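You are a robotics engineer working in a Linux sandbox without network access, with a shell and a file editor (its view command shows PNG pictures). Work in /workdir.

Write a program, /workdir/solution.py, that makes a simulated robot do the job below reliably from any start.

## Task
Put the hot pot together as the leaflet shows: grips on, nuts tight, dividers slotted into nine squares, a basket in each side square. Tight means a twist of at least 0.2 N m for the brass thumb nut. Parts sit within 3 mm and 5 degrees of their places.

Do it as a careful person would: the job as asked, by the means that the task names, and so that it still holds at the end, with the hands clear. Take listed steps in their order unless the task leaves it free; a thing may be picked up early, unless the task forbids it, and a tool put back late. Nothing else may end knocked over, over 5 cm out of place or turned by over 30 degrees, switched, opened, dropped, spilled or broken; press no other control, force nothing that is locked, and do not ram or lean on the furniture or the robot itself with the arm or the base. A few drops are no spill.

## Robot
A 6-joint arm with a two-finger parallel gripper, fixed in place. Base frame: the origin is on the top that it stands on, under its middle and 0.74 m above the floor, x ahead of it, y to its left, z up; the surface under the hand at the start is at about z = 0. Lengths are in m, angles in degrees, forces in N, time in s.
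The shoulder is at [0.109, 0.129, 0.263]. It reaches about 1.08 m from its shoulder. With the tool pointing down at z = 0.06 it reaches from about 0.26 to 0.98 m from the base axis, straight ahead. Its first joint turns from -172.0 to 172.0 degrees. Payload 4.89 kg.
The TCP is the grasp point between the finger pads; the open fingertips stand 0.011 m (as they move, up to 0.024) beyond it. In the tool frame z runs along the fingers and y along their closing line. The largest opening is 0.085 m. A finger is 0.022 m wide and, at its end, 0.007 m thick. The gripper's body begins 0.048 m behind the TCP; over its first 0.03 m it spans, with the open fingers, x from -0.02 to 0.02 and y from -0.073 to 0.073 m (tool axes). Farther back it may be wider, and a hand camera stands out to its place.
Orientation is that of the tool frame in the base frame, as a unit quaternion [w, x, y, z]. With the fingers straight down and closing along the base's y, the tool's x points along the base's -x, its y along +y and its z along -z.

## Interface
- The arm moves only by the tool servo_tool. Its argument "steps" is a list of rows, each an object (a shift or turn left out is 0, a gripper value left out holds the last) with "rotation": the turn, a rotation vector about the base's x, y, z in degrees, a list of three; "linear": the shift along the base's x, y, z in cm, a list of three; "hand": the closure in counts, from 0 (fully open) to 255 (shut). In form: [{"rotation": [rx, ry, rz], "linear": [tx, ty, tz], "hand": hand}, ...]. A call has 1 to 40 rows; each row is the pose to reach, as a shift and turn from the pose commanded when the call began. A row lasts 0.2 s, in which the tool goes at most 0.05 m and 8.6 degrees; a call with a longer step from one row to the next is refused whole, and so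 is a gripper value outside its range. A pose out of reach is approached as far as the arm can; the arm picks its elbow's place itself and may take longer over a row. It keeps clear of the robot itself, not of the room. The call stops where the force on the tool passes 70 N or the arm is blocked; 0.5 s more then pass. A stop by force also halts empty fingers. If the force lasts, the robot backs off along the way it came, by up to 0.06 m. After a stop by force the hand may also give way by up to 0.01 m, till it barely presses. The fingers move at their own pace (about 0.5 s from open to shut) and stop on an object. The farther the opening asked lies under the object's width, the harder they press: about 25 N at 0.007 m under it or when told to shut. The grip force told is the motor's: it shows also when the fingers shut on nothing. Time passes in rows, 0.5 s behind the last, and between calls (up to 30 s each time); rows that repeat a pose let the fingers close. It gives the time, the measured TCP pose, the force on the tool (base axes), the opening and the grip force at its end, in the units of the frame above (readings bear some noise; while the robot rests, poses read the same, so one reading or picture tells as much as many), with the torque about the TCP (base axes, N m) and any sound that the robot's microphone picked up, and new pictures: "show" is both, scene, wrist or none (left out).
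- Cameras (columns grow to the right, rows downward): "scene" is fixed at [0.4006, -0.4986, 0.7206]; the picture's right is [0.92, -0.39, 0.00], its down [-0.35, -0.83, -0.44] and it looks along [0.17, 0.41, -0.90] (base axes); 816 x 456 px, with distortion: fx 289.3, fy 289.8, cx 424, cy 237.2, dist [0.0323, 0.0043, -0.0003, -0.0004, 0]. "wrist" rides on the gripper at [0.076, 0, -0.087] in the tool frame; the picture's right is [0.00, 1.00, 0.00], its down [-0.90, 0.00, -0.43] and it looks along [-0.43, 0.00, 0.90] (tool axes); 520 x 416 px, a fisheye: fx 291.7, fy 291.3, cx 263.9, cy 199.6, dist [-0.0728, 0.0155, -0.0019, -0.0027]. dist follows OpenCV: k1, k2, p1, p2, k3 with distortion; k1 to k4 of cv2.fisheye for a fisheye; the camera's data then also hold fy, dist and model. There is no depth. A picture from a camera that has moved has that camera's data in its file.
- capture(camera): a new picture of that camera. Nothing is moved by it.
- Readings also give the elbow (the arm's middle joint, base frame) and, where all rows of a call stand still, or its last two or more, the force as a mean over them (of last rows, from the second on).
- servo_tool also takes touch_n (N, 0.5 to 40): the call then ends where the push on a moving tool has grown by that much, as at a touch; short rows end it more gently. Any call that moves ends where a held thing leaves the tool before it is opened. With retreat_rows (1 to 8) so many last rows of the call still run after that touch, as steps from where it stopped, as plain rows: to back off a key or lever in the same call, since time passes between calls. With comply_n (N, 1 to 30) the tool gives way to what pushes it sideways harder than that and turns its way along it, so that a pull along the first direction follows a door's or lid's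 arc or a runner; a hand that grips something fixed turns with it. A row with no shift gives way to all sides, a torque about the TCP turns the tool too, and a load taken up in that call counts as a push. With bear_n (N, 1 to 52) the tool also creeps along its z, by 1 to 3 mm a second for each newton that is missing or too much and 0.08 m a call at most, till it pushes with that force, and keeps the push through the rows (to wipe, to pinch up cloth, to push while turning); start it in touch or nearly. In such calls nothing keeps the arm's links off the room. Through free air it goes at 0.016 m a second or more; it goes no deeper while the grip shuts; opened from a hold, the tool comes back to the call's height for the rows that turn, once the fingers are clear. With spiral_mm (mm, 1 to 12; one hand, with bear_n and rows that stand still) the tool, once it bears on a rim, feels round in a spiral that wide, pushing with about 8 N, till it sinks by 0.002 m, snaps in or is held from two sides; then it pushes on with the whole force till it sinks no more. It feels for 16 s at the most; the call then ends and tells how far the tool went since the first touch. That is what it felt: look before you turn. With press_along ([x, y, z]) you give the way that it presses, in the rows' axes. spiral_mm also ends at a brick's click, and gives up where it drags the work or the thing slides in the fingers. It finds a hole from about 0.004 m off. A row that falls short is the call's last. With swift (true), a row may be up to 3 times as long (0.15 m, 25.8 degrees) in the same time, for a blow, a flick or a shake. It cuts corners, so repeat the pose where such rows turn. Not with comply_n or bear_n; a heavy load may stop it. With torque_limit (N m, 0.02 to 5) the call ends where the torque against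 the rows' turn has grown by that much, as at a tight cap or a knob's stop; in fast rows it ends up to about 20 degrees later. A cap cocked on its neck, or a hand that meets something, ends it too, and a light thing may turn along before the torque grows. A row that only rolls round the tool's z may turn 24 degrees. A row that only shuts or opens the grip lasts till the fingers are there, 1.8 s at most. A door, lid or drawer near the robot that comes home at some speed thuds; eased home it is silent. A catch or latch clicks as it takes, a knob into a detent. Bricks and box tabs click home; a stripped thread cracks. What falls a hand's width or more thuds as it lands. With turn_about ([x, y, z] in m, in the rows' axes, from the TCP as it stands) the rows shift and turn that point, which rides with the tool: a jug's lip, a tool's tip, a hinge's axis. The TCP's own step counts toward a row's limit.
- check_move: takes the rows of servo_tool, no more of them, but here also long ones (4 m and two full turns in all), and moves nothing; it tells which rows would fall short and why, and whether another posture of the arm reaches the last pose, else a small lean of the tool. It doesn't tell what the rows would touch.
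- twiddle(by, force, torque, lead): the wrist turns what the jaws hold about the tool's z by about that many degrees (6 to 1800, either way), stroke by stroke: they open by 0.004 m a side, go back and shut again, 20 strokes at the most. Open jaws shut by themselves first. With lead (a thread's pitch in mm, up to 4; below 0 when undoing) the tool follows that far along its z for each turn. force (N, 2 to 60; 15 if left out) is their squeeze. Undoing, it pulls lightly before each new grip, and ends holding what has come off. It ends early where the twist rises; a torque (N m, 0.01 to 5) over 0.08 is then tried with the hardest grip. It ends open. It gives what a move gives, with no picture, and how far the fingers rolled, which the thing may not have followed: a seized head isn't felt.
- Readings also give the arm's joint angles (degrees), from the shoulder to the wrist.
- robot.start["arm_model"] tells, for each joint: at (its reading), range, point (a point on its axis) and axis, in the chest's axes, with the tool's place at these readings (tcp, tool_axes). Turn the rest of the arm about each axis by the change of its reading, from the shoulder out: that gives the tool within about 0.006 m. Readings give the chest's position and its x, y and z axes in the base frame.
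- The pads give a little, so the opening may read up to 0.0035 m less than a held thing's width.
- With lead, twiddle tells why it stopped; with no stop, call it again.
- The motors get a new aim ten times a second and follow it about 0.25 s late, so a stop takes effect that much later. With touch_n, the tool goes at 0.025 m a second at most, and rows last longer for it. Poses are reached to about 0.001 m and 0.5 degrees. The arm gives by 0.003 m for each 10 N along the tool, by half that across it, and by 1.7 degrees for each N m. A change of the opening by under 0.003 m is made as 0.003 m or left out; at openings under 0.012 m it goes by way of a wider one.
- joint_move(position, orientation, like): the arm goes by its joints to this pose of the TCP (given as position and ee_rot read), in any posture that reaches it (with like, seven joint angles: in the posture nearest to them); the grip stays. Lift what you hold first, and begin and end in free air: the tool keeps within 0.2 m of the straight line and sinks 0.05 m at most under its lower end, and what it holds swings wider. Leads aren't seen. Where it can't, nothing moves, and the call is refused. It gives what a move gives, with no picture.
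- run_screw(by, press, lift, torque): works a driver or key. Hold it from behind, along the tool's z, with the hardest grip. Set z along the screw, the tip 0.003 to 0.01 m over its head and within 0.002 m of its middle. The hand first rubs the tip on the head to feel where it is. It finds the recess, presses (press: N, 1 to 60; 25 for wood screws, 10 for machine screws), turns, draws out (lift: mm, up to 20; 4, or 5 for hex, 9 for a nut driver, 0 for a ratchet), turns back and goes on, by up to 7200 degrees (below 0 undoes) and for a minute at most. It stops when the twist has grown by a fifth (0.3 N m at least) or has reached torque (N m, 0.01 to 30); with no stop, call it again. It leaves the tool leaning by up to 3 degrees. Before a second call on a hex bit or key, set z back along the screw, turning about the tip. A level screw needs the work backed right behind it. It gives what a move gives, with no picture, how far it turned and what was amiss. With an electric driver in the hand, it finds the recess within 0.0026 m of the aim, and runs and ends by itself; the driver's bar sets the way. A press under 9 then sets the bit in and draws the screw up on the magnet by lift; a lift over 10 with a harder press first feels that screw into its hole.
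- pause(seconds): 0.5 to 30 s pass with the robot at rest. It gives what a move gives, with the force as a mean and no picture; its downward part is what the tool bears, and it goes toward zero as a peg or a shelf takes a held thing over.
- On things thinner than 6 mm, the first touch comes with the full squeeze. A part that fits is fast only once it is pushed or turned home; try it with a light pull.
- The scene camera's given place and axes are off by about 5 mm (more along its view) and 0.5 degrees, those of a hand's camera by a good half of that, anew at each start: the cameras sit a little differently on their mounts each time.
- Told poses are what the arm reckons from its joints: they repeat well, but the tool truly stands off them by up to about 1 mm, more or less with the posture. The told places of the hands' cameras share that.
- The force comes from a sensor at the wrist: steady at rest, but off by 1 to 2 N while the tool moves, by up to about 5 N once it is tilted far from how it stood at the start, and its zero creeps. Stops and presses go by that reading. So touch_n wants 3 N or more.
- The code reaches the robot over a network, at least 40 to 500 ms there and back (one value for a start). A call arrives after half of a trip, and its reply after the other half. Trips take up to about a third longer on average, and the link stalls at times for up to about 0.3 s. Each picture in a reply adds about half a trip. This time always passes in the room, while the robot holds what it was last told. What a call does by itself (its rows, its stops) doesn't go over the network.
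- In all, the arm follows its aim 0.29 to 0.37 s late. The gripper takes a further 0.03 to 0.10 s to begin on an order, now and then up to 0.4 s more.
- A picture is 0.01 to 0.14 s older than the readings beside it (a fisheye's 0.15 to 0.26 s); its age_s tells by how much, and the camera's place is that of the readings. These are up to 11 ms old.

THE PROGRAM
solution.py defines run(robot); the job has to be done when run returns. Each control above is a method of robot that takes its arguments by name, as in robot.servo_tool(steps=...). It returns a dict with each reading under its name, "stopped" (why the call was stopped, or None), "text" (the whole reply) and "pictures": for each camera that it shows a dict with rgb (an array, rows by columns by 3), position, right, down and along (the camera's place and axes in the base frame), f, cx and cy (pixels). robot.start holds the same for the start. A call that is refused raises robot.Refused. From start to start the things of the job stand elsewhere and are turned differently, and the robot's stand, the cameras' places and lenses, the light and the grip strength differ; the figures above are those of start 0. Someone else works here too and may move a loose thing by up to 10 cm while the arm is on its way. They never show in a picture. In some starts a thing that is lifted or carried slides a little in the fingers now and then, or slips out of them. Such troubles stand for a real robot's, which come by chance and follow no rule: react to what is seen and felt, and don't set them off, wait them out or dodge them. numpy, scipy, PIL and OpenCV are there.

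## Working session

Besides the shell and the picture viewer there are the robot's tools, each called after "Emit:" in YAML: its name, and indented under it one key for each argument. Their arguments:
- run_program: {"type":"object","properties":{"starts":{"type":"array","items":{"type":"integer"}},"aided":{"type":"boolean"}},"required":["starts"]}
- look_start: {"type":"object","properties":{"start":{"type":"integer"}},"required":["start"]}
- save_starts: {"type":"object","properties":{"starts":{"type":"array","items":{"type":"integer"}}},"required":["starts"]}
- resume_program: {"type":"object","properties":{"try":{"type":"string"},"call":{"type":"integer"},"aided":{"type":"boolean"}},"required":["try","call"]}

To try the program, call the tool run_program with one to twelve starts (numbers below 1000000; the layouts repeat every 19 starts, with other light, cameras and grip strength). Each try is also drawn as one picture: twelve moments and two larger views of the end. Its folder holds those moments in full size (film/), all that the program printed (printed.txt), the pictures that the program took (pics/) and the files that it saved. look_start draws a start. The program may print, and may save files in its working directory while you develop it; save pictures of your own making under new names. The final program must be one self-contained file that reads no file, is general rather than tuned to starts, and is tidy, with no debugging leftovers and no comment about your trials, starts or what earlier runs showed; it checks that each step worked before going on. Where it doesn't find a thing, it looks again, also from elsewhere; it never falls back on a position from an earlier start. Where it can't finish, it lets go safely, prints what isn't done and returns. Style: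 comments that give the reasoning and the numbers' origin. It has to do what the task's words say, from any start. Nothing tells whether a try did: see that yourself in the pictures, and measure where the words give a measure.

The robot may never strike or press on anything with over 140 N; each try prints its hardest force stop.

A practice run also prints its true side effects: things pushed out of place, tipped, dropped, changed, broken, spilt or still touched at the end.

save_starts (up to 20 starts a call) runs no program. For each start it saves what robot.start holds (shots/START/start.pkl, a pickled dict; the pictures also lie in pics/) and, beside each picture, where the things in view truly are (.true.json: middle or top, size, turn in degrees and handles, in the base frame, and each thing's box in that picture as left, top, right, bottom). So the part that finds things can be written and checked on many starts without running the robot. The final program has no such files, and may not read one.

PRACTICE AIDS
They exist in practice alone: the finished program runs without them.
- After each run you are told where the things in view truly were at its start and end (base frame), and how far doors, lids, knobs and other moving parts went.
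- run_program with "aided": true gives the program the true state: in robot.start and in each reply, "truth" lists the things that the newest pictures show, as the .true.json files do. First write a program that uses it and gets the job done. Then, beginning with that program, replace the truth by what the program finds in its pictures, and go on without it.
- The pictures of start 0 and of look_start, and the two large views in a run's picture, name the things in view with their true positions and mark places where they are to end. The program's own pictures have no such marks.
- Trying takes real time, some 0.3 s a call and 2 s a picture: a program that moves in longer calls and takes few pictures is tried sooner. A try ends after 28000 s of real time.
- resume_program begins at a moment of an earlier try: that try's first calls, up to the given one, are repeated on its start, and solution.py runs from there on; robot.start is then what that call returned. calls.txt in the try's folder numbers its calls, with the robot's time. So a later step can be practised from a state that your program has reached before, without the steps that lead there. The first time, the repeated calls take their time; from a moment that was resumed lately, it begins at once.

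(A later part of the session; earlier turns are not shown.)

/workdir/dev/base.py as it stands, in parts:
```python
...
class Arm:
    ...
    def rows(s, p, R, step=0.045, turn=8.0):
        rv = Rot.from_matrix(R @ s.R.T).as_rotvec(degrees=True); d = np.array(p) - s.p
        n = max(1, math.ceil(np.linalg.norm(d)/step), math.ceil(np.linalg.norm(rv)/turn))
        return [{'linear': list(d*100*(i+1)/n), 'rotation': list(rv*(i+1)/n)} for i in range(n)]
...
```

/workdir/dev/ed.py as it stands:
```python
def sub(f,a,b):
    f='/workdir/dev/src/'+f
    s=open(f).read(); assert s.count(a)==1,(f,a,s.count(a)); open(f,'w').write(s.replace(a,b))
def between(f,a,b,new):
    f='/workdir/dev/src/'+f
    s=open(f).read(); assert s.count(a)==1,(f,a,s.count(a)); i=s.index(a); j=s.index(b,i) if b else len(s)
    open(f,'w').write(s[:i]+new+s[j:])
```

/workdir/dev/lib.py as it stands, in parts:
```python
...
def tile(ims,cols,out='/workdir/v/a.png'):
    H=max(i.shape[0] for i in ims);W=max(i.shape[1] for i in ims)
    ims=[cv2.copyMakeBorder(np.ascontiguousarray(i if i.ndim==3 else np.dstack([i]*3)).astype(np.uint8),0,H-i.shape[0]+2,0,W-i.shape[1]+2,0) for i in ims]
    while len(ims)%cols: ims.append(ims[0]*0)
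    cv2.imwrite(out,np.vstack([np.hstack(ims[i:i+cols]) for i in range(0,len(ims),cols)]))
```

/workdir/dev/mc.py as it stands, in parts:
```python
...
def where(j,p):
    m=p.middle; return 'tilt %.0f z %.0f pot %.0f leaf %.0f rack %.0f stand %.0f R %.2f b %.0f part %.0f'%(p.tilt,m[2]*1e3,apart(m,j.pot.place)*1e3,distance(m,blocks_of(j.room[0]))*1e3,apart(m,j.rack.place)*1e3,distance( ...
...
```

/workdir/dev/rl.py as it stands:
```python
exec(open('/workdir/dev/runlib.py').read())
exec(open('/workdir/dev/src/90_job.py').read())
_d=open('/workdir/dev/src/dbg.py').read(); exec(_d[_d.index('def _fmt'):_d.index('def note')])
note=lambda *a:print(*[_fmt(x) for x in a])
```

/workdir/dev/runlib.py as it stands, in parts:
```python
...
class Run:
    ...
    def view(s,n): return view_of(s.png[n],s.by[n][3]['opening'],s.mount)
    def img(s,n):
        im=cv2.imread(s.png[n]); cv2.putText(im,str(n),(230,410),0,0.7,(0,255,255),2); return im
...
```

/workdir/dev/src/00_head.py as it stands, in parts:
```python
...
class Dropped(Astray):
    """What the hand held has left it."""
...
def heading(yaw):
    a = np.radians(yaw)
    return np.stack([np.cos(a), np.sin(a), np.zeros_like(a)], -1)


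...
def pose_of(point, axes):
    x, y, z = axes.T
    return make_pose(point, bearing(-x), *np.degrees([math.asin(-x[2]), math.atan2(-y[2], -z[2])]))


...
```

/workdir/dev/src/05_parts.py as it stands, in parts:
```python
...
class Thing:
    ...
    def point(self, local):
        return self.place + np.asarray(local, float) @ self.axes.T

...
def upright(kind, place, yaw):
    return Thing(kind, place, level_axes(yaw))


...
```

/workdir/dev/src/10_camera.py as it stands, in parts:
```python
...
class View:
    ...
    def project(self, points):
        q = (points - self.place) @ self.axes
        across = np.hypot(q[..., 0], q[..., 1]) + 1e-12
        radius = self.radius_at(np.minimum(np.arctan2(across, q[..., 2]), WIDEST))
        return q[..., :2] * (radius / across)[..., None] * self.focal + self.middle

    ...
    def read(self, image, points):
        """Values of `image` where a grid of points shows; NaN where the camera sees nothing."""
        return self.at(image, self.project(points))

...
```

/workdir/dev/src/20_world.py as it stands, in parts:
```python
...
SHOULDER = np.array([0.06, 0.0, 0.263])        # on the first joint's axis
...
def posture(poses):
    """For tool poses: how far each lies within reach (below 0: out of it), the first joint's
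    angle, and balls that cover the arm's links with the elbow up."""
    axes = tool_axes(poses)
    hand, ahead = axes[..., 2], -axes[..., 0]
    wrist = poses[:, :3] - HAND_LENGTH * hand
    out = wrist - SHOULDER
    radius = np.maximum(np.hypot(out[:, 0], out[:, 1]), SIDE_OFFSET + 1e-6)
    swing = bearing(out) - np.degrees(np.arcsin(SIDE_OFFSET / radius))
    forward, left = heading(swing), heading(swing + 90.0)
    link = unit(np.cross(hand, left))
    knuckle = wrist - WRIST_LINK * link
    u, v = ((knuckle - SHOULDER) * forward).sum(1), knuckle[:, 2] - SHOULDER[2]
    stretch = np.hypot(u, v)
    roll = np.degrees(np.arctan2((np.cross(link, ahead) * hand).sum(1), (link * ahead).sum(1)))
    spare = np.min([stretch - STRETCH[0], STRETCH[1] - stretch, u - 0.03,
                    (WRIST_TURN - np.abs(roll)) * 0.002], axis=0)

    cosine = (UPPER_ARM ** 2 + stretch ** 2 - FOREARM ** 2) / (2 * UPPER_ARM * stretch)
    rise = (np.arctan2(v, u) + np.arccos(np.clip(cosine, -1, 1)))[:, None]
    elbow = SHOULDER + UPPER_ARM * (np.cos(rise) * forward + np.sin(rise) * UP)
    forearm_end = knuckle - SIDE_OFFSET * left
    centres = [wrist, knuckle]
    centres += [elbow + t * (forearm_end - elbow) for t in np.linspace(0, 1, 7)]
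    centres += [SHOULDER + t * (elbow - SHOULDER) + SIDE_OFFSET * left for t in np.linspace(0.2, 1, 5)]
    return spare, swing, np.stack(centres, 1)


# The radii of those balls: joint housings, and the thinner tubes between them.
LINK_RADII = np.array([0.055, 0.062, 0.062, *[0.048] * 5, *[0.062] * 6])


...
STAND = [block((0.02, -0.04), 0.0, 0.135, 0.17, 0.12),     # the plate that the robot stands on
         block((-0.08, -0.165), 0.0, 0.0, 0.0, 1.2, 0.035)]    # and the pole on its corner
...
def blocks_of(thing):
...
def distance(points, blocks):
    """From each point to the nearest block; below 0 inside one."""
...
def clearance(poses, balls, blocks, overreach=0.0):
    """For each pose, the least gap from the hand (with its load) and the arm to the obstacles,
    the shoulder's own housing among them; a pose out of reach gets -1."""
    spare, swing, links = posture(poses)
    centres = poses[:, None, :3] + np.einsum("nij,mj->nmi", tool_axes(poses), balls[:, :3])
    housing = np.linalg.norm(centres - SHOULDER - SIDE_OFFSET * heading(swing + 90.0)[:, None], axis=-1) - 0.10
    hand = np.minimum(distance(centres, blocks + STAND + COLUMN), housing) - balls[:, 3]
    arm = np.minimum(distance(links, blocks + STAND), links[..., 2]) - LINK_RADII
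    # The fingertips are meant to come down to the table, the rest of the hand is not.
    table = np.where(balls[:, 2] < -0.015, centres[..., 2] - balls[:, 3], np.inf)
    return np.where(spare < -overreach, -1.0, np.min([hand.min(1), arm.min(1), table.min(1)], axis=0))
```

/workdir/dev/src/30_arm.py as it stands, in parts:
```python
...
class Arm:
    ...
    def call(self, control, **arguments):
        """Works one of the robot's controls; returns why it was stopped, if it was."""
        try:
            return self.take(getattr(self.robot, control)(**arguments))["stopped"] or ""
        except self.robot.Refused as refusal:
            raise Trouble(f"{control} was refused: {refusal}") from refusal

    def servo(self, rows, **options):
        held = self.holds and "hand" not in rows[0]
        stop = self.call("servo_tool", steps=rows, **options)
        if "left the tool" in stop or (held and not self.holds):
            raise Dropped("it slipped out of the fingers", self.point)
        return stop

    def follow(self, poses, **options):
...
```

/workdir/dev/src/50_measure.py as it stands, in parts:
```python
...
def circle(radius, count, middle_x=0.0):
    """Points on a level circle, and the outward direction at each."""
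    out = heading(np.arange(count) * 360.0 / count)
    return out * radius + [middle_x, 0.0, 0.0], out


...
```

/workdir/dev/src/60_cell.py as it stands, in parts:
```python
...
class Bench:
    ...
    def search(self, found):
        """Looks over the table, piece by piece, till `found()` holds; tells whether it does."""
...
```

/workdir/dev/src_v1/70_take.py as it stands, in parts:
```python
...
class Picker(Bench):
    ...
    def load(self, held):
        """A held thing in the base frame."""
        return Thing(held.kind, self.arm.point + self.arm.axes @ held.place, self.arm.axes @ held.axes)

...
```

```bash
cd /workdir/dev; cat > bg.py <<'E'
exec(open('rl.py').read())
import pickle,sys
calls={c[0]:c for c in pickle.load(open('/workdir/runs/056_start83/calls.pkl','rb'))}
leaf=upright('leaflet',[0.033,0.555,0],-174.0)
for n in (95,101,102,103):
    r=calls[n][3]; w,x,y,z=r['ee_rot']; P=pose_of(np.array(r['position']),Rotation.from_quat([x,y,z,w]).as_matrix())
    L=posture(P[None])[2][0]
    print(n,[k for k in r if k not in('text','pictures')] if n==95 else '', 'elbow',((np.array(r['elbow'])-leaf.place)@leaf.axes*1e3).round())
    print(((L[[0,1,2,8,9,10,11,12,13]]-leaf.place)@leaf.axes*1e3).round().tolist())
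print(calls[102][3]['text'])
import glob
s=pickle.load(open(sorted(glob.glob('/workdir/shots/*/start.pkl'))[0],'rb')); print(s['arm_model'])
E
python3 bg.py
```

```text
95 ['stopped', 'clock', 'position', 'ee_rot', 'ft_force', 'mean force', 'ft_torque', 'opening', 'grip_force', 'joint angles', 'elbow', "joints allow a turn about the tool's z of", 'chest position', 'chest axes'] elbow [-22. 147. 370.]
[[38.0, -318.0, 294.0], [50.0, -237.0, 238.0], [-29.0, 148.0, 370.0], [-83.0, -217.0, 238.0], [152.0, 454.0, 284.0], [140.0, 372.0, 306.0], [128.0, 291.0, 327.0], [116.0, 210.0, 349.0], [104.0, 128.0, 370.0]]
101  elbow [-64. 153. 361.]
[[-54.0, -320.0, 267.0], [-33.0, -234.0, 221.0], [-71.0, 154.0, 360.0], [-162.0, -201.0, 221.0], [140.0, 441.0, 282.0], [120.0, 361.0, 302.0], [99.0, 281.0, 321.0], [79.0, 201.0, 341.0], [58.0, 121.0, 360.0]]
102  elbow [-67. 145. 320.]
[[-58.0, -331.0, 239.0], [-36.0, -246.0, 192.0], [-74.0, 147.0, 320.0], [-166.0, -212.0, 192.0], [140.0, 440.0, 274.0], [119.0, 358.0, 286.0], [98.0, 277.0, 297.0], [77.0, 195.0, 308.0], [56.0, 113.0, 320.0]]
103  elbow [-66. 145. 320.]
[[-58.0, -331.0, 240.0], [-36.0, -245.0, 193.0], [-73.0, 147.0, 320.0], [-166.0, -212.0, 193.0], [140.0, 440.0, 274.0], [119.0, 358.0, 286.0], [98.0, 277.0, 297.0], [77.0, 195.0, 309.0], [56.0, 114.0, 320.0]]
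clock: 250.8
position: [0.0803, 1.0015, 0.0254]
ee_rot: [0.189, -0.608, 0.756, 0.152]
ft_force: [-0.2, -0.7, -0.2]
ft_torque: [0.08, 0.01, -0.02]
opening: 0.0437
grip_force: 0.0
joint angles: [81.6, 82.3, 0.0, 26.7, 137.1, 91.9, 3.5]
elbow: [0.115, 0.418, 0.3201]
joints allow a turn about the tool's z of: [170.0, -170.0]
the upper arm leant on something, up to 10 N
chest position: [-0.0001, 0.0001, 0.263]
chest axes: [[1.0, 0.0, 0.0], [0.0, 1.0, 0.0], [0.0, 0.0, 1.0]]
{'at': [-21.04, -8.85, 0.0, 111.89, 103.03, 90.1, -21.02], 'range': [[-170.0, 170.0], [-95.0, 112.0], [0.0, 0.0], [2.0, 164.0], [-66.0, 273.0], [-170.0, 170.0], [-175.0, 175.0]], 'point': [[0.06, 0.0, 0.0], [0.1095, 0.1288, 0.0], [0.1095, 0.1288, 0.0], [0.0015, 0.03, 0.42], [0.3579, -0.1071, 0.3315], [0.4035, 0.0114, 0.3315], [0.4968, -0.0246, 0.2315]], 'axis': [[0.0, 0.0, 1.0], [0.359, 0.9334, 0.0], [0.0, 0.0, 0.0], [0.359, 0.9334, 0.0], [-0.359, -0.9334, 0.0], [-0.9334, 0.359, 0.0001], [-0.0008, -0.0017, -1.0]], 'slides': [False, False, False, False, False, False, False], 'tcp': [0.4967, -0.0249, 0.0895], 'tool_axes': [[-1.0, 0.0002, 0.0008], [0.0002, 1.0, -0.0017], [-0.0008, -0.0017, -1.0]]}
```

View /workdir/runs/056_start83/film/05_267s.png

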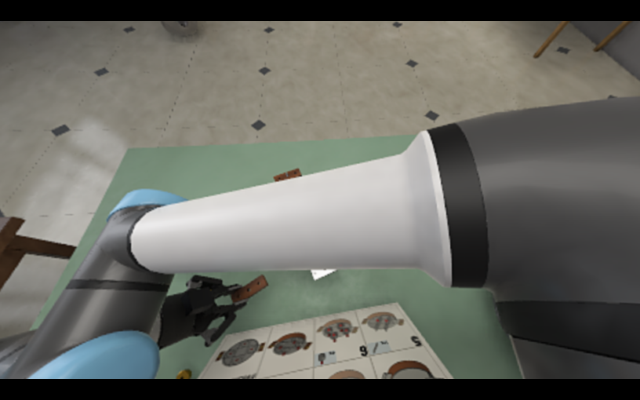

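```bash
cd /workdir/dev; cat > bh.py <<'E'
import pickle,glob,re,collections
C=collections.Counter(); where=collections.defaultdict(list)
for f in sorted(glob.glob('/workdir/runs/*/calls.pkl')):
    try: calls=pickle.load(open(f,'rb'))
    except Exception: continue
    for n,name,kw,r in calls:
        for l in r['text'].split('\n'):
            if re.match(r"(clock|position|ee_rot|ft_|opening|grip_force|joint|elbow|chest|mean force)",l): continue
            k=re.sub(r'[-\d.]+','#',l)[:110]; C[k]+=1
            if 'lean' in l: where[k].append((f.split('/')[3],n,l[-12:]))
for k,v in C.most_common(): print(v,k)
for k,v in where.items(): print(k,v)
E
python3 bh.py | cut -c1-1500; cat runlib.py | head -60
```

```text
1921 stopped in row #: the force on the tool changed by as much as was asked; the commanded pose now lies on the ro
750 stops so far: #, the hardest at # N
577 fingers rolled: #
577 strokes: #
417 hardest press of base, trunk or arm so far: # N
203 stops so far: #
197 stopped: the twist at the wrist rose to the torque asked for
134 taken
114 the tool went since the first touch: [#, #, #]
92 heard: thud
55 stopped in row #: the held thing left the tool; the commanded pose is now the measured one
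36 stopped in row #: it sank and bears again, or is held from two sides; the commanded pose is now the measured o
15 stopped in row #: the force on the tool passed its limit at # N (the readings are from after the stop); the co
10 the forearm leant on something, up to # N
7 out of reach, approached as far as the arm can: row # (row #: the arm would meet the robot's body; short by # 
5 the wrist leant on something, up to # N
3 stopped in row #: the arm was blocked (hand on something outside); the commanded pose is now the measured one
2 stopped in row #: the arm was blocked; the commanded pose is now the measured one
1 heard: thud, thud
1 the upper arm leant on something, up to # N
the wrist leant on something, up to # N [('022_start38', 450, ', up to 48 N'), ('022_start38', 571, ', up to 44 N'), ('022_start38', 572, ', up to 56 N'), ('022_start38', 573, ', up to 54 N'), ('022_start38', 652, ', up to 52 N')]
the forearm leant on something, up to # N [('043_start8', 153, 'g, up to 6 N'), ('043_start8', 154, ', up to 48 N'), ('043_start8', 155, ', up to 47 N'), ('043_start8', 156, ', up to 38 N'), ('043_start8', 173, ', up to 22 N'), ('043_start8', 174, ', up to 20 N'), ('043_start8', 175, ', up to 20 N'), ('056_start89', 357, 'g, up to 6 N'), ('056_start89', 358, 'g, up to 6 N'), ('056_start89', 359, 'g, up to 5 N')]
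the upper arm leant on something, up to # N [('056_start83', 102, ', up to 10 N')]
exec(open('/workdir/dev/lib.py').read())
def mount_of(run):
    l=[x for x in open(f'/workdir/runs/{run}/log.txt') if 'calib' in x][0]
    a=re.findall(r'\[([-\d. e]+)\]',l.split('calib')[1]); m=np.array(a[0].split(),float)*1e-3; r=np.radians(np.array(a[1].split(),float)); return np.r_[m,r]
class Run:
    def __init__(s,run):
        if not os.path.isdir(f'/workdir/runs/{run}'): run=os.path.basename(sorted(glob.glob(f'/workdir/runs/*_start{run}'))[-1])
        s.run=run; s.calls=pickle.load(open(f'/workdir/runs/{run}/calls.pkl','rb')); s.by={c[0]:c for c in s.calls}
        try: s.mount=mount_of(run)
        except Exception: s.mount=np.zeros(6)
        ns=[c[0] for c in s.calls if 'wrist' in (c[3].get('pictures') or {})]
        at={tuple(np.round(json.load(open(p[:-4]+".json"))["position"],5))+(round(json.load(open(p[:-4]+".json")).get("age_s",0),3),):p for p in pics(run)}
        key=lambda d:tuple(np.round(d["position"],5))+(round(d.get("age_s",0),3),)
        s.png=dict(zip(ns,pics(run)[1:])) if len(pics(run))==len(ns)+1 else {n:at[key(s.by[n][3]["pictures"]["wrist"])] for n in ns if key(s.by[n][3]["pictures"]["wrist"]) in at}
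    def arm(s,n):
        class R: start=s.by[n][3]
        a=Arm(R); a.mount=s.mount; return a
    def view(s,n): return view_of(s.png[n],s.by[n][3]['opening'],s.mount)
    def img(s,n):
        im=cv2.imread(s.png[n]); cv2.putText(im,str(n),(230,410),0,0.7,(0,255,255),2); return im
    def truth(s,n,name=''): return [(t['name'],t['centre'],t['yaw'],t['tilt']) for t in s.by[n][3].get('truth',[]) if name in t['name']]
    def show(s,ns,cols=3):
        tile([s.img(n) for n in ns if n in s.png],cols)
    def last(s,k,upto=10**9): return [n for n in s.png if n<=upto][-k:]
def drawfit(r,n,t,S=2,reach=3,box=(0,0,520,330)):
    v=r.view(n); x0,y0,w,h=box
    im=cv2.resize(r.img(n)[y0:y0+h,x0:x0+w],None,fx=S,fy=S,interpolation=cv2.INTER_CUBIC)
    pts,edges,nor,_=trace(v,t,reach)
    f=lambda u:tuple(np.round(((u-[x0,y0]+.5)*S-.5)*16).astype(int))
    for u in v.project(t.point(OUTLINES[t.kind][0]((v.place-t.place)@t.axes)[:,0])): cv2.circle(im,f(u),12,(255,255,0),-1,cv2.LINE_AA,4)
    miss=((v.project(t.point(pts))-edges)*nor).sum(1)
    for u,m in zip(edges,miss): cv2.circle(im,f(u),24,(0,0,255) if abs(m)<1 else (255,0,255),-1,cv2.LINE_AA,4)
    return im

def job_at(r,n,state=None):
    class R: start=r.by[n][3]
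    j=Job(R); j.arm.mount=r.mount
    d=state or pickle.load(open(f'/workdir/runs/{r.run}/state{n}.pkl','rb')); T=lambda t:t and Thing(*t)
    j.pot,j.rack,j.stray=T(d['pot']),T(d['rack']),T(d['stray'])
    for k in ('room','parts','racked'): setattr(j,k,[T(t) for t in d[k]])
    j.filled=[SEATS[i] for i in d['filled']]; j.arm.bias=d['bias']; j.arm.take(j.arm.reading); j.misses=d['misses']
    j.overview=[r.view(k) for k in list(r.png)[:d['n']]]
    return j,T(d['part'])
```

```bash
cd /workdir/dev; cat > bi.py <<'E'
exec(open('rl.py').read())
import pickle,sys
for run,ns in (('056_start89',(356,357,358,359)),('043_start8',(153,154,173)),('056_start83',(102,))):
    calls={c[0]:c for c in pickle.load(open('/workdir/runs/%s/calls.pkl'%run,'rb'))}
    l=[x for x in open(f'/workdir/runs/{run}/log.txt') if 'calib' in x]
    print(run,l[0][-110:] if l else '')
    if l:
        m=re.search(r'leaflet\[([-\d.]+),([-\d.]+),[-\d.]+ yaw ([-\d.]+)',l[0]); leaf=upright('leaflet',[float(m.group(1))*1e-3,float(m.group(2))*1e-3,0],float(m.group(3)))
    for n in ns:
        r=calls[n][3]; w,x,y,z=r['ee_rot']; P=pose_of(np.array(r['position']),Rotation.from_quat([x,y,z,w]).as_matrix())
        L=posture(P[None])[2][0]
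        print(n,P.round(3).tolist(),r['elbow'],[x for x in r['text'].split('\n') if 'leant' in x])
        print('  base',(L[[0,1,2,8]]*1e3).round().tolist(),'stand',(distance(L,STAND)-LINK_RADII).round(3).tolist())
        if l: print('  leaf',((L[[0,1,2,8]]-leaf.place)@leaf.axes*1e3).round().tolist(),(distance(L,blocks_of(leaf))-LINK_RADII).round(3).tolist())
E
python3 bi.py; grep -n -B3 -A12 '^\[35[0-9] ' ../runs/056_start89/log.txt | grep -v 'spot\|rack rack' | cut -c1-170 | head -30; sed -n '/^def spot_leaflets/,/^def spot_wall/p' src/40_find.py
```

```text
056_start89 -0.1465 -0.0265] leaflet[515.0,-400.0,0.0 yaw 3.00 tilt 0.0,0.0] wall[740.0,-400.0,0.0 yaw 0.00 tilt 0.0,0.0]

356 [0.353, -0.308, 0.096, -7.34, -7.28, 60.856] [0.32, -0.203, 0.531] []
  base [[395.0, -100.0, 213.0], [336.0, -52.0, 148.0], [315.0, -208.0, 532.0], [251.0, -156.0, 148.0]] stand [0.202, 0.121, 0.301, 0.303, 0.268, 0.207, 0.147, 0.093, 0.038, 0.139, 0.205, 0.274, 0.344, 0.387]
  leaf [[-104.0, 305.0, 213.0], [-161.0, 357.0, 148.0], [-189.0, 202.0, 532.0], [-251.0, 258.0, 148.0]] [0.151, 0.181, 0.368, 0.355, 0.33, 0.305, 0.28, 0.256, 0.219, 0.417, 0.383, 0.352, 0.324, 0.311]
357 [0.349, -0.333, 0.081, -7.305, -7.832, 61.204] [0.3189, -0.2302, 0.5099] ['the forearm leant on something, up to 6 N']
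  base [[391.0, -125.0, 197.0], [338.0, -75.0, 128.0], [314.0, -236.0, 509.0], [247.0, -174.0, 128.0]] stand [0.194, 0.122, 0.303, 0.305, 0.248, 0.187, 0.129, 0.078, 0.031, 0.136, 0.198, 0.264, 0.332, 0.389]
  leaf [[-109.0, 282.0, 197.0], [-159.0, 333.0, 128.0], [-192.0, 175.0, 509.0], [-255.0, 240.0, 128.0]] [0.138, 0.158, 0.357, 0.345, 0.321, 0.296, 0.272, 0.247, 0.214, 0.405, 0.367, 0.333, 0.303, 0.287]
358 [0.348, -0.333, 0.084, -7.55, -6.986, 62.034] [0.32, -0.2311, 0.507] ['the forearm leant on something, up to 6 N']
  base [[390.0, -123.0, 197.0], [338.0, -75.0, 126.0], [316.0, -236.0, 507.0], [247.0, -173.0, 126.0]] stand [0.192, 0.121, 0.305, 0.306, 0.246, 0.186, 0.128, 0.077, 0.03, 0.135, 0.198, 0.264, 0.331, 0.39]
  leaf [[-110.0, 283.0, 197.0], [-160.0, 334.0, 126.0], [-191.0, 174.0, 507.0], [-256.0, 241.0, 126.0]] [0.139, 0.158, 0.354, 0.343, 0.319, 0.295, 0.27, 0.246, 0.213, 0.405, 0.367, 0.332, 0.301, 0.284]
359 [0.348, -0.333, 0.102, -7.455, -7.327, 61.695] [0.306, -0.2191, 0.5312] ['the forearm leant on something, up to 5 N']
  base [[391.0, -124.0, 216.0], [338.0, -75.0, 146.0], [302.0, -224.0, 531.0], [247.0, -174.0, 146.0]] stand [0.199, 0.123, 0.289, 0.293, 0.263, 0.201, 0.142, 0.088, 0.034, 0.14, 0.205, 0.273, 0.336, 0.377]
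  leaf [[-110.0, 282.0, 216.0], [-160.0, 333.0, 146.0], [-204.0, 187.0, 531.0], [-256.0, 240.0, 146.0]] [0.148, 0.167, 0.38, 0.365, 0.339, 0.312, 0.286, 0.259, 0.221, 0.41, 0.377, 0.348, 0.323, 0.312]
043_start8  0.0424  0.2   ] leaflet[755.0,-45.0,0.0 yaw 45.00 tilt 0.0,0.0] wall[913.5,100.3,0.0 yaw 42.50 tilt 0.0,0.0]

153 [1.036, -0.218, 0.047, -165.151, -43.792, -0.272] [0.4351, -0.1809, 0.346] ['the forearm leant on something, up to 6 N']
  base [[874.0, -259.0, 222.0], [802.0, -223.0, 163.0], [432.0, -187.0, 347.0], [742.0, -343.0, 163.0]] stand [0.673, 0.586, 0.296, 0.335, 0.368, 0.408, 0.453, 0.503, 0.541, 0.103, 0.148, 0.208, 0.275, 0.345]
  leaf [[-67.0, -236.0, 222.0], [-93.0, -159.0, 163.0], [-329.0, 128.0, 347.0], [-220.0, -201.0, 163.0]] [0.106, 0.089, 0.386, 0.369, 0.337, 0.306, 0.274, 0.243, 0.197, 0.413, 0.362, 0.321, 0.293, 0.278]
154 [1.059, -0.213, 0.035, -163.924, -43.851, -1.149] [0.444, -0.1781, 0.3029] ['the forearm leant on something, up to 48 N']
  base [[896.0, -255.0, 209.0], [824.0, -220.0, 150.0], [441.0, -184.0, 304.0], [766.0, -341.0, 150.0]] stand [0.693, 0.608, 0.278, 0.327, 0.369, 0.416, 0.467, 0.521, 0.563, 0.094, 0.135, 0.193, 0.259, 0.328]
  leaf [[-48.0, -248.0, 209.0], [-75.0, -172.0, 150.0], [-320.0, 124.0, 304.0], [-201.0, -216.0, 150.0]] [0.086, 0.067, 0.356, 0.34, 0.31, 0.279, 0.249, 0.219, 0.174, 0.41, 0.352, 0.304, 0.27, 0.249]
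173 [1.057, -0.213, 0.028, 14.866, 42.479, -0.142] [0.4449, -0.1772, 0.2999] ['the forearm leant on something, up to 22 N']
  base [[899.0, -256.0, 206.0], [825.0, -220.0, 149.0], [441.0, -184.0, 301.0], [767.0, -341.0, 149.0]] stand [0.696, 0.609, 0.277, 0.326, 0.369, 0.416, 0.468, 0.522, 0.565, 0.094, 0.134, 0.192, 0.257, 0.327]
  leaf [[-47.0, -251.0, 206.0], [-74.0, -173.0, 149.0], [-320.0, 124.0, 301.0], [-201.0, -218.0, 149.0]] [0.083, 0.066, 0.354, 0.338, 0.308, 0.278, 0.248, 0.217, 0.173, 0.41, 0.351, 0.303, 0.268, 0.247]
056_start83 069  0.1907] leaflet[30.0,555.0,0.0 yaw -174.00 tilt 0.0,0.0] wall[-245.0,557.4,0.0 yaw -180.50 tilt 0.0,0.0]

102 [0.08, 1.002, 0.025, 77.615, 28.072, -0.0] [0.115, 0.418, 0.3201] ['the upper arm leant on something, up to 10 N']
  base [[56.0, 890.0, 239.0], [43.0, 803.0, 192.0], [121.0, 417.0, 320.0], [176.0, 783.0, 192.0]] stand [0.715, 0.615, 0.287, 0.343, 0.39, 0.441, 0.495, 0.552, 0.596, 0.092, 0.113, 0.163, 0.23, 0.304]
  leaf [[-61.0, -331.0, 239.0], [-39.0, -245.0, 192.0], [-77.0, 147.0, 320.0], [-169.0, -212.0, 192.0]] [0.143, 0.061, 0.158, 0.174, 0.175, 0.177, 0.179, 0.181, 0.169, 0.159, 0.082, 0.022, 0.024, 0.048]
195-[349 1279.8] near ((divider[299.7,-409.9,71.2 yaw -14.20 tilt 0.1,57.3] 1.582))
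196-[349 1279.8] located divider[299.7,-409.9,71.2 yaw -14.20 tilt 0.1,57.3] 90.14
197-[349 1279.8] stage 0 140 4
198:[357 1304.3] pinch [ 0.35 -0.33  0.08 -7.48 -7.45 61.  ] 0.002 [34.84  0.   85.19]
199:[358 1306.1] shut 0.002 0.0055 41.4 [ 0.35 -0.33  0.08 -7.55 -6.99 62.03] (-0.6 0.4 5.8)
200:[358 1306.1] lift [ 0.  0. 20.]
201-[366 1330.3]   STOP servo_tool stopped in row 12: touch (0.6012 -0.0495 0.0751) (-0.1 0.3 -0.1) 0.002
202-[366 1330.3] lowered 1.833 (-0.1 0.3 -0.1)
203-[366 1330.3] set down [  0.6   -0.05   0.08 -39.98 -15.5   -0.23] 1.833
204-[375 1346.6] shut 0.002 0.002 37 [  0.56  -0.02   0.06 -40.33 -24.83   0.39] (0.4 -0.2 -0.2)
205-[375 1346.6] grasp divider[558.4,-13.8,0.0 yaw -220.05 tilt 0.0,0.0] 180 -25
206-[376 1348.0] anew 0.625 0.9599
207-[377 1350.5] == divider False None
208-[380 1360.2] pot pot with two grips[308.0,-485.1,-0.1 yaw 5.65 tilt -0.0,-0.0] 1.007 [ 0.0381 -0.1879 -0.0782]
209-[382 1364.7] pot pot with two grips[308.3,-484.6,0.0 yaw 5.37 tilt -0.0,0.0] 0.9908 [0.3442 0.5353 0.0489]
210-[387 1380.5]   STOP servo_tool stopped in row 35: touch (0.3056 -0.5205 0.069) (-1.4 -1 -0.1) 0.002
211-[387 1380.5] lowered 7.813 (-1.4 -1 -0.1)
212-[388 1382.0]   STOP servo_tool stopped in row 3: touch (0.3053 -0.5206 0.069) (-1.4 -0.7 0.7) 0.002
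def spot_leaflets(views, pot):
    """The leaflet's lower edge, 0.42 long: paper behind it, table before it and past its ends
    (which tells it from the table's own edge). The yaw points from that edge to the back."""
    plan = Plan(views, pot, 0.6, 0.0, 0.005)
    paper, table = plan.share("paper"), plan.share("table")

    def past_ends(x, y):
        return rectangle(0.015, 0.245, 0.015)(x, y) & (np.abs(y) > 0.215)

    def score(yaw):
        return (plan.mean_over(paper, rectangle(0.015, 0.21, 0.015), 0.215, yaw)
                * plan.mean_over(table, rectangle(0.015, 0.21, -0.015), 0.215, yaw)
                * (0.3 + 0.7 * plan.mean_over(table, past_ends, 0.25, yaw))
                * ((plan.points - pot) @ heading(yaw) > 0.12))

    near = np.linalg.norm(plan.points - pot, axis=-1) < 0.35
    return plan.peaks(score, np.arange(0.0, 360.0, 3.0), 0.35, 0.3, near)


def spot_wall(views, leaflet):
```

```bash
cd /workdir/dev; cat > bj.py <<'E'
exec(open('rl.py').read())
r=Run('056_start83')
leaf=upright('leaflet',[0.0335,0.555,0],-174.0)
ims=[]
for n in list(r.png)[:14]:
    v=r.view(n); u=v.project(leaf.point([[0.15,0,0.265]]))[0]; us=v.project(leaf.point([[0.15,s*0.21,0.265] for s in (1,-1)]))
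    if not any(20<q[0]<500 and 10<q[1]<330 for q in (u,*us)): continue
    im=r.img(n)
    for x,c in ((0.165,(0,0,255)),(0.134,(0,255,0)),(0.1,(255,0,0))):
        pts=np.vstack([np.linspace([0,-.21,0],[x,-.21,.265],20),np.linspace([x,-.21,.265],[x,.21,.265],40),np.linspace([x,.21,.265],[0,.21,0],20)])
        for q in v.project(leaf.point(pts)): cv2.circle(im,tuple(q.round().astype(int).tolist()),1,c,-1)
    ims.append(im)
print(len(ims)); tile(ims[:4],2)
E
python3 bj.py; grep -v 'rack rack' ../runs/043_start8/log.txt | grep -E 'spot basket|calib|^\[1[45][0-9] ' | cut -c1-200 | tail -20
```

```text
1
[67 165.6] spot basket ((0.99 0.714 -0.346 0))
[75 185.8] spot basket ()
[107 266.2] spot basket ()
[115 287.1] spot basket ((0.98 0.8 -0.456 0) (0.97 0.714 -0.346 0))
[140 345.0] body nut[1064.5,-209.8,15.0 yaw -179.90 tilt -4.1,2.8] 175.1 3 ((16 0) (7 175) (47 90) (47 90))
[140 345.0] near ((nut[1064.5,-209.8,15.0 yaw -179.90 tilt -4.1,2.8] 1))
[144 354.3] body nut[1063.7,-209.8,14.3 yaw -135.01 tilt -1.6,-0.5] 178.3 5 ((50 0) (28 178) (90 102) (90 78))
[144 354.3] near ((nut[1063.7,-209.8,14.3 yaw -135.01 tilt -1.6,-0.5] 1))
[144 354.3] spot grip ((0.98 0.745 -0.242 36) (0.98 0.863 -0.352 132))
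[144 354.3] spot nut ((1 0.751 -0.142 0))
[144 354.3] spot basket ((0.97 0.803 -0.452 0) (0.96 0.915 -0.454 0) (0.96 0.715 -0.346 0))
[144 354.3] located nut[1063.7,-209.8,14.3 yaw -135.01 tilt -1.6,-0.5] 178.3
[144 354.3] stage 1 3 2
[154 385.6] TROUBLE the fingers met something short of the part
[154 385.6] == nut True [ 1.0634 -0.21    0.0054]
[157 391.4] == nut False [ 1.0634 -0.21    0.0054]
[208 519.6] spot basket ()
[243 605.6] spot basket ((0.7 0.713 -0.338 0))
[251 625.7] spot basket ((0.66 0.57 -0.423 0))
[296 742.5] spot basket ()
```

View /workdir/v/a.png

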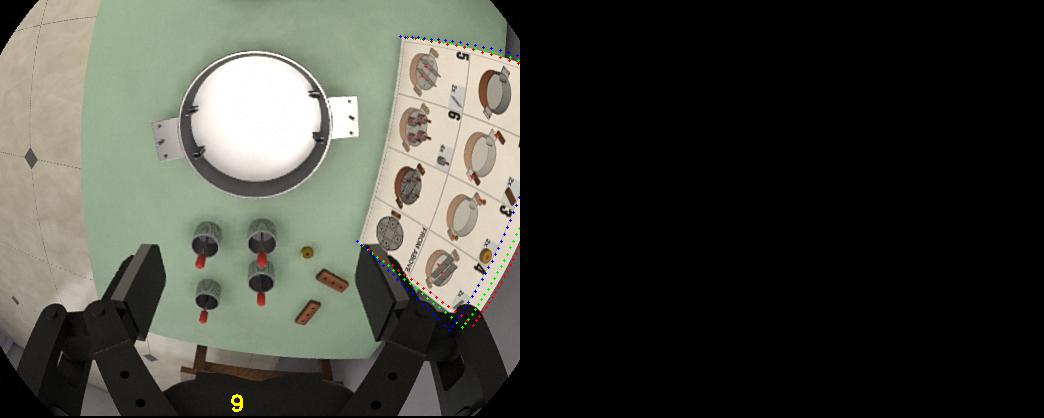

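```bash
cd /workdir/dev; cat > bj.py <<'E'
exec(open('rl.py').read())
ims=[]
for run in ['056_start%d'%k for k in range(79,91)]:
    r=Run(run)
    l=[x for x in open(f'/workdir/runs/{run}/log.txt') if 'calib' in x]
    m=re.search(r'leaflet\[([-\d.]+),([-\d.]+),[-\d.]+ yaw ([-\d.]+)',l[0]); leaf=upright('leaflet',[float(m.group(1))*1e-3,float(m.group(2))*1e-3,0],float(m.group(3)))
    best=None
    for n in list(r.png)[:30]:
        d=r.by[n][3]['pictures']['wrist']
        v=r.view(n); us=v.project(leaf.point([[0.15,s*0.21,0.265] for s in (1,0,-1)]+[[0,0,0]]))
        ok=[20<q[0]<500 and 10<q[1]<300 for q in us]
        sc=sum(ok)+(ok[0] or ok[2])*2+np.linalg.norm(v.project(leaf.point([[0.165,0,.265]]))-v.project(leaf.point([[0.1,0,.265]])))/100
        if best is None or sc>best[0]: best=(sc,n)
    n=best[1]; v=r.view(n); im=r.img(n)
    for x,c in ((0.165,(0,0,255)),(0.134,(0,255,0)),(0.1,(255,0,0))):
        pts=np.vstack([np.linspace([0,-.21,0],[x,-.21,.265],20),np.linspace([x,-.21,.265],[x,.21,.265],40),np.linspace([x,.21,.265],[0,.21,0],20)])
        for q in v.project(leaf.point(pts)): cv2.circle(im,tuple(q.round().astype(int).tolist()),1,c,-1)
    ims.append((best[0],im))
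ims.sort(key=lambda e:-e[0]); print([round(e[0],2) for e in ims]); tile([e[1] for e in ims[:4]],2)
E
python3 bj.py
```

```text
[np.float64(4.23), np.float64(4.23), np.float64(4.2), np.float64(2.2), np.float64(2.18), np.float64(2.15), np.float64(1.81), np.float64(1.55), np.float64(1.46), np.float64(1.46), np.float64(1.44), np.float64(1.42)]
```

View /workdir/v/a.png

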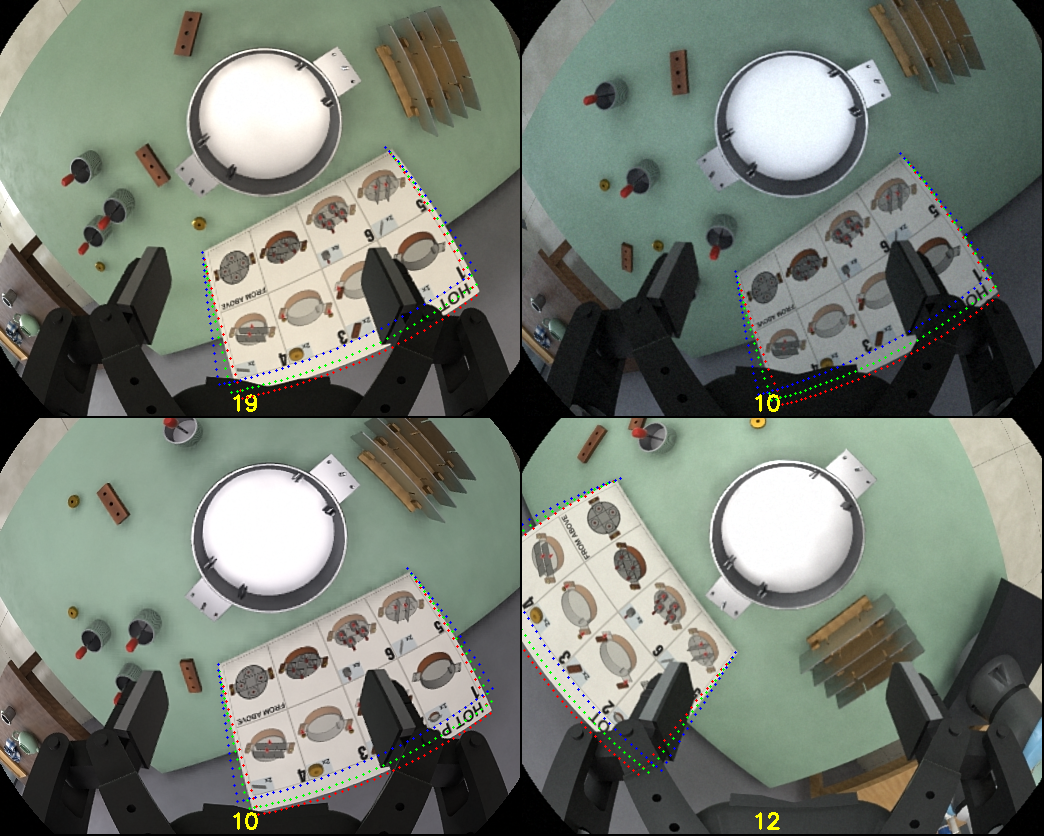

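```bash
cd /workdir/dev; cat > bk.py <<'E'
exec(open('rl.py').read())
import pickle,sys
def hull(P):
    _,swing,L=posture(P); left=heading(swing+90.0); wrist,kn,elbow,fe=L[:,0],L[:,1],L[:,2],L[:,8]
    up=np.stack([SHOULDER+t*(elbow-SHOULDER)+s*left for t in np.linspace(0.1,1,9) for s in (0.108,0.168)],1)
    fo=np.stack([elbow+t*(fe-elbow)+s*left for t in np.linspace(0,1,8) for s in (-0.02,0.03)],1)
    wr=np.stack([(fe+kn)/2+0.01*left,(kn+wrist)/2],1)
    return {'upper':(up,0.066),'fore':(fo,0.062),'wrist':(wr,0.056)}
out=[]
for d in sorted(glob.glob('/workdir/runs/0[345]*')):
    try: calls=pickle.load(open(d+'/calls.pkl','rb')); l=[x for x in open(d+'/log.txt') if 'calib' in x][0]
    except Exception: continue
    T=lambda k:(lambda m:upright(k,[float(m.group(1))*1e-3,float(m.group(2))*1e-3,0],float(m.group(3))))(re.search(k+r'\[([-\d.]+),([-\d.]+),[-\d.]+ yaw ([-\d.]+)',l))
    try: B={'leaf':[[*b[:4],b[4]-0.01,*b[5:]] for b in blocks_of(T('leaflet'))],'wall':blocks_of(T('wall')),'stand':STAND[:1],'pole':STAND[1:]}
    except Exception: continue
    prev=None; Ps=[]; ns=[]
    for n,name,kw,r in calls:
        if 'ee_rot' not in r: continue
        w,x,y,z=r['ee_rot']; R=Rotation.from_quat([x,y,z,w]); p=np.array(r['position'])
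        if prev is not None and name=='servo_tool' and not r['stopped'] and 'linear' in kw['steps'][0]:
            S=kw['steps'][::2]+kw['steps'][-1:]
            A=(Rotation.from_rotvec([s.get('rotation',[0,0,0]) for s in S],degrees=True)*prev[1]).as_matrix()
            Ps+=[pose_of(prev[0]+np.array(s['linear'])/100,a) for s,a in zip(S,A)]; ns+=[n]*len(S)
        prev=(p,R)
    H=hull(np.array(Ps)); by={c[0]:c for c in calls}
    for k,(c,rad) in H.items():
        for o,b in B.items():
            g=(distance(c,b)-rad).min(1); i=g.argmin()
            out.append((g[i],d[-11:],ns[i],k,o,'leant' in by[ns[i]][3]['text']))
for o in ('leaf','wall','stand','pole'):
    print(o,[(round(e[0]*1e3),*e[1:4],e[5]) for e in sorted(x for x in out if x[4]==o)[:14]])
print(len(out)//12)
E
python3 bk.py
```

```text
leaf [(-11, '056_start83', 102, 'upper', True), (57, '056_start83', 93, 'wrist', False), (59, '/043_start1', 168, 'wrist', False), (62, '055_start77', 143, 'wrist', False), (67, '056_start87', 71, 'wrist', False), (72, '/054_start5', 171, 'wrist', False), (72, '/043_start1', 388, 'fore', False), (73, '/043_start8', 154, 'wrist', True), (75, '056_start89', 367, 'wrist', False), (75, '055_start68', 73, 'wrist', False), (84, '056_start89', 372, 'fore', False), (86, '041_start66', 463, 'wrist', False), (86, '056_start85', 433, 'wrist', False), (87, '/053_start5', 276, 'wrist', False)]
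wall [(27, '/053_start7', 283, 'upper', False), (32, '/044_start7', 33, 'upper', False), (32, '/052_start7', 33, 'upper', False), (33, '056_start83', 258, 'upper', False), (34, '/044_start7', 33, 'fore', False), (34, '/052_start7', 33, 'fore', False), (34, '/053_start7', 33, 'fore', False), (36, '056_start83', 258, 'fore', False), (44, '056_start83', 210, 'wrist', False), (50, '/044_start1', 219, 'wrist', False), (51, '/043_start6', 460, 'wrist', False), (54, '/042_start6', 95, 'wrist', False), (57, '045_start14', 443, 'wrist', False), (59, '045_start13', 419, 'wrist', False)]
stand [(-3, '/043_start4', 492, 'fore', False), (-1, '/042_start1', 252, 'fore', False), (0, '/043_start1', 320, 'fore', False), (4, '/043_start4', 515, 'wrist', False), (10, '045_start15', 476, 'fore', False), (16, '056_start89', 357, 'fore', True), (31, '/053_start2', 111, 'fore', False), (33, '/042_start1', 252, 'wrist', False), (39, '/043_start5', 144, 'fore', False), (48, '/043_start5', 144, 'wrist', False), (49, '053_start11', 176, 'fore', False), (51, '045_start11', 328, 'fore', False), (52, '/044_start9', 191, 'fore', False), (53, '/043_start1', 320, 'wrist', False)]
pole [(-35, '055_start72', 367, 'fore', False), (-34, '045_start13', 4, 'fore', False), (-34, '/043_start4', 588, 'fore', False), (-31, '054_start17', 167, 'fore', False), (-31, '045_start15', 278, 'fore', False), (-30, '/044_start3', 99, 'fore', False), (-29, '/042_start6', 181, 'fore', False), (-26, '055_start74', 367, 'fore', False), (-25, '056_start89', 285, 'fore', False), (-23, '045_start12', 194, 'fore', False), (-22, '053_start17', 218, 'fore', False), (-20, '041_start57', 399, 'fore', False), (-19, '041_start38', 383, 'fore', False), (-19, '055_start75', 183, 'fore', False)]
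68
```

```bash
cd /workdir/dev; cat > e2.py <<'E'
from ed import *
sub('20_world.py','''    centres = [wrist, knuckle]
''','''    centres = [wrist, (wrist + knuckle) / 2, knuckle, (knuckle + forearm_end) / 2]
''')
sub('20_world.py','''# The radii of those balls: joint housings, and the thinner tubes between them.
LINK_RADII = np.array([0.055, 0.062, 0.062, *[0.048] * 5, *[0.062] * 6])
''','''# The radii of those balls: joint housings, and the thinner tubes between them. The things on the
# table are kept farther from the two long links, as far as the corners of their housings stand out.
LINK_RADII = np.array([0.055, 0.055, 0.062, 0.06, 0.062, *[0.048] * 5, *[0.062] * 6])
LINK_CORNERS = np.array([*[0.0] * 4, *[0.015] * 6, 0.0, *[0.033] * 5])
''')
sub('20_world.py','''    arm = np.minimum(distance(links, blocks + STAND), links[..., 2]) - LINK_RADII
''','''    things = distance(links, blocks) - LINK_CORNERS if blocks else np.inf
    arm = np.minimum(np.minimum(distance(links, STAND), links[..., 2]), things) - LINK_RADII
''')
sub('30_arm.py','''        held = self.holds and "hand" not in rows[0]
        stop = self.call("servo_tool", steps=rows, **options)
''','''        """Runs rows and returns what was amiss, if anything: a stop, or a link that began to lean."""
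        held, leant = self.holds and "hand" not in rows[0], "leant" in self.reading["text"]
        stop = self.call("servo_tool", steps=rows, **options)
''')
sub('30_arm.py','''            raise Dropped("it slipped out of the fingers", self.point)
        return stop
''','''            raise Dropped("it slipped out of the fingers", self.point)
        return stop or ("the arm leant on something" if "leant" in self.reading["text"] and not leant else "")
''')
E
python3 e2.py; grep -n "clearance(" src/[0-9]*.py | cut -c1-210; grep -n "posture(" src/[0-9]*.py | cut -c1-140; python3 - <<'E'
import pickle,glob
s=pickle.load(open(sorted(glob.glob('/workdir/shots/*/start.pkl'))[0],'rb')); print(list(s)); print(repr(s.get('text'))[:300])
E
sed -n '/def lies_flat/,/def plan_move/p' src/85_recover.py
```

```text
src/20_world.py:137:def clearance(poses, balls, blocks, overreach=0.0):
src/30_arm.py:53:    gaps = clearance(poses, balls, blocks, overreach=0.004)
src/30_arm.py:62:    ends = clearance(np.array([start, goal]), balls, blocks)
src/60_cell.py:52:        for index in np.flatnonzero(clearance(goals, balls, self.blocks()) > 0.002):
src/70_take.py:69:        gaps = np.min([clearance(poses, body, self.blocks()), clearance(poses, balls, self.blocks(but=[self.pot])),
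src/70_take.py:70:                       clearance(raised(poses, 0.09), balls, self.blocks())], axis=0)
src/70_take.py:81:                gaps = np.min([clearance(raised(poses, lift), hand_balls(opening), blocks)
src/70_take.py:229:        free = clearance(shifted(self.arm.pose, shifts), hand_balls(0.016), blocks) > 0.002
src/85_recover.py:171:        gaps = np.minimum(*[clearance(poses, hand_balls(jaws), blocks) for jaws in (opening, width)])
src/85_recover.py:175:                gaps[free] = np.minimum(gaps[free], clearance(way[free], hand_balls(opening), blocks))
src/85_recover.py:198:            over_floor = clearance(poses, hand_balls(width), [floor])
src/85_recover.py:225:                    gaps = np.minimum(gaps, clearance(next_poses, balls, blocks))
src/85_recover.py:309:            hand = clearance(shifted(start, way), hand_balls(self.width), blocks)
src/20_world.py:28:def posture(poses):
src/20_world.py:140:    spare, swing, links = posture(poses)
src/30_arm.py:13:    swing = posture(pose[None])[1][0]
src/30_arm.py:45:    return options[np.argmax(posture(from_polar(options))[0] > 0.002)]
src/60_cell.py:80:        swing = posture(make_pose(point, 0.0)[None])[1][0]
src/85_recover.py:221:                gaps = np.minimum(self.can_pinch(poses, opening, width, blocks), posture(poses)[0] / 2)
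['stopped', 'text', 'clock', 'position', 'ee_rot', 'ft_force', 'ft_torque', 'opening', 'grip_force', 'joint angles', 'elbow', 'chest position', 'chest axes', 'pictures', 'arm_model']
'clock: 0.0\nposition: [0.4966, -0.0245, 0.3522]\nee_rot: [0.0, 0.0, 1.0, -0.001]\nft_force: [0.0, 0.0, 0.0]\nft_torque: [0.0, 0.0, 0.0]\nopening: 0.0851\ngrip_force: 0.1\njoint angles: [-21.0, -8.8, 0.0, 111.9, 103.0, 90.1, -21.0]\nelbow: [0.0009, 0.0301, 0.683]\nchest position: [0.0, -0.0, 0.263]\
    def lies_flat(self, part):
        floor = POT_FLOOR if apart(part.middle, self.pot.place) < RIM_RADIUS else 0.0
        return part.kind == "divider" and part.skin[:, 2].max() < floor + 0.005

    def laid_flat(self, divider):
        floor = POT_FLOOR if apart(divider.middle, self.pot.place) < RIM_RADIUS else 0.0
        x, y = heading(bearing(divider.axes[:, 0])), np.sign(divider.axes[2, 1]) * UP
        return centred("divider", np.array([*divider.middle[:2], floor + 0.001]), np.column_stack([x, y, np.cross(x, y)]))

    def free_pinches(self, part):
        """The pinches with which the hand gets to a part, the best first."""
        floor = block(part.place, 0.0, 0.0, 0.0, -0.001, 5.0)
        blocks = [b for b in self.details() if distance(part.middle, [b]) < 0.35]
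        options = edge_pinches(part) if self.lies_flat(part) else pinches(part)
        jaws, found = operator.attrgetter("width", "opening"), []
        for (width, opening), group in itertools.groupby(sorted(options, key=jaws), jaws):
            body = hand_balls(width)[hand_balls(width)[:, 2] < -0.03]
            group = [pinch for pinch in group if gap_to(pinch.held.skin, body) > 0.002]
            poses = np.array([pinch.pose for pinch in group]).reshape(-1, 6)
            gaps = self.can_pinch(poses, opening, width, blocks)
            over_floor = clearance(poses, hand_balls(width), [floor])
            found += [pinch._replace(cost=pinch.cost + 500.0 * max(0.0, 0.006 - gap))
                      for pinch, gap, over in zip(group, gaps, over_floor) if gap > 0.0005 and over > 0]
        return sorted(found, key=lambda pinch: pinch.cost)

    def table_pose(self, held, width, up, slack, spots):
        """The best pose for letting go of a part on the table, with `up` (in the tool's axes)
        within `slack` of upright; or None. A nut or basket that is laid on its side has to leave
        room for the hand to lean in from its top."""
        lean = math.degrees(math.acos(np.clip(-up[2], -1.0, 1.0)))
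        opening, blocks = min(0.085, width + 0.012), self.blocks(but=[self.stray])
        for eased in np.linspace(0.0, min(slack, lean), 4):
            if lean - eased > MOST_LEAN:
                continue
            upward = turned(unit(np.cross(UP, up) + 1e-9), eased) @ up
            balls, skin = hand_balls(opening), held.skin
            height = max(-(skin @ upward).min(), (balls[:, 3] - balls[:, :3] @ upward).max() - 0.002)
            if height + (skin @ upward).min() > 0.005:
                continue           # the hand would meet the table first, and the part would fall
            leans = np.degrees([math.asin(-upward[0]), math.atan2(-upward[1], -upward[2])])
            for spot in spots:
                poses = np.array([make_pose(height * UP, yaw, *leans) for yaw in np.arange(0.0, 360.0, 20.0)])
                poses[:, :2] = (spot - tool_axes(poses) @ skin.mean(0))[:, :2]
                gaps = np.minimum(self.can_pinch(poses, opening, width, blocks), posture(poses)[0] / 2)
                if held.kind in ROUND_KINDS and abs(up @ held.axes[:, 2]) < 0.5:
                    tops = bearing(tool_axes(poses) @ held.axes[:, 2])
                    next_poses = np.array([make_pose(spot + 0.03 * UP, yaw, -45.0) for yaw in tops])
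                    gaps = np.minimum(gaps, clearance(next_poses, balls, blocks))
                if gaps.max() > 0.003:
                    return poses[np.argmax(np.minimum(gaps, 0.015) - 0.002 * self.turning(poses) - (gaps <= 0.003))]
        return None

    def rim_places(self):
        """Where a divider can lie across the pot's rim, either face up, with its top edge standing
        17 mm out over it, so that the hand can take it by its faces and stand it up. Those that
        the hand gets at in the most ways come first."""
        rated = []
        for turn in (90, -90, 105, -105, 75, -75, 120, -120, 60, -60):     # clear of the nuts
            out = heading(self.pot.yaw + turn)
            pair = [Thing("divider", self.pot.place + 0.075 * out + (RIM_TOP + 0.001) * UP,
                          np.column_stack([side * np.cross(UP, out), side * UP, out])) for side in (1, -1)]
            ways = sum(pinch.held.axes[2, 2] < -0.7 for pinch in self.free_pinches(pair[0]))
            if ways:
                rated.append((min(ways, 12), pair))
        return [place for _, pair in sorted(rated, key=lambda entry: -entry[0]) for place in pair]

    def plan_move(self, part, skip):
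```

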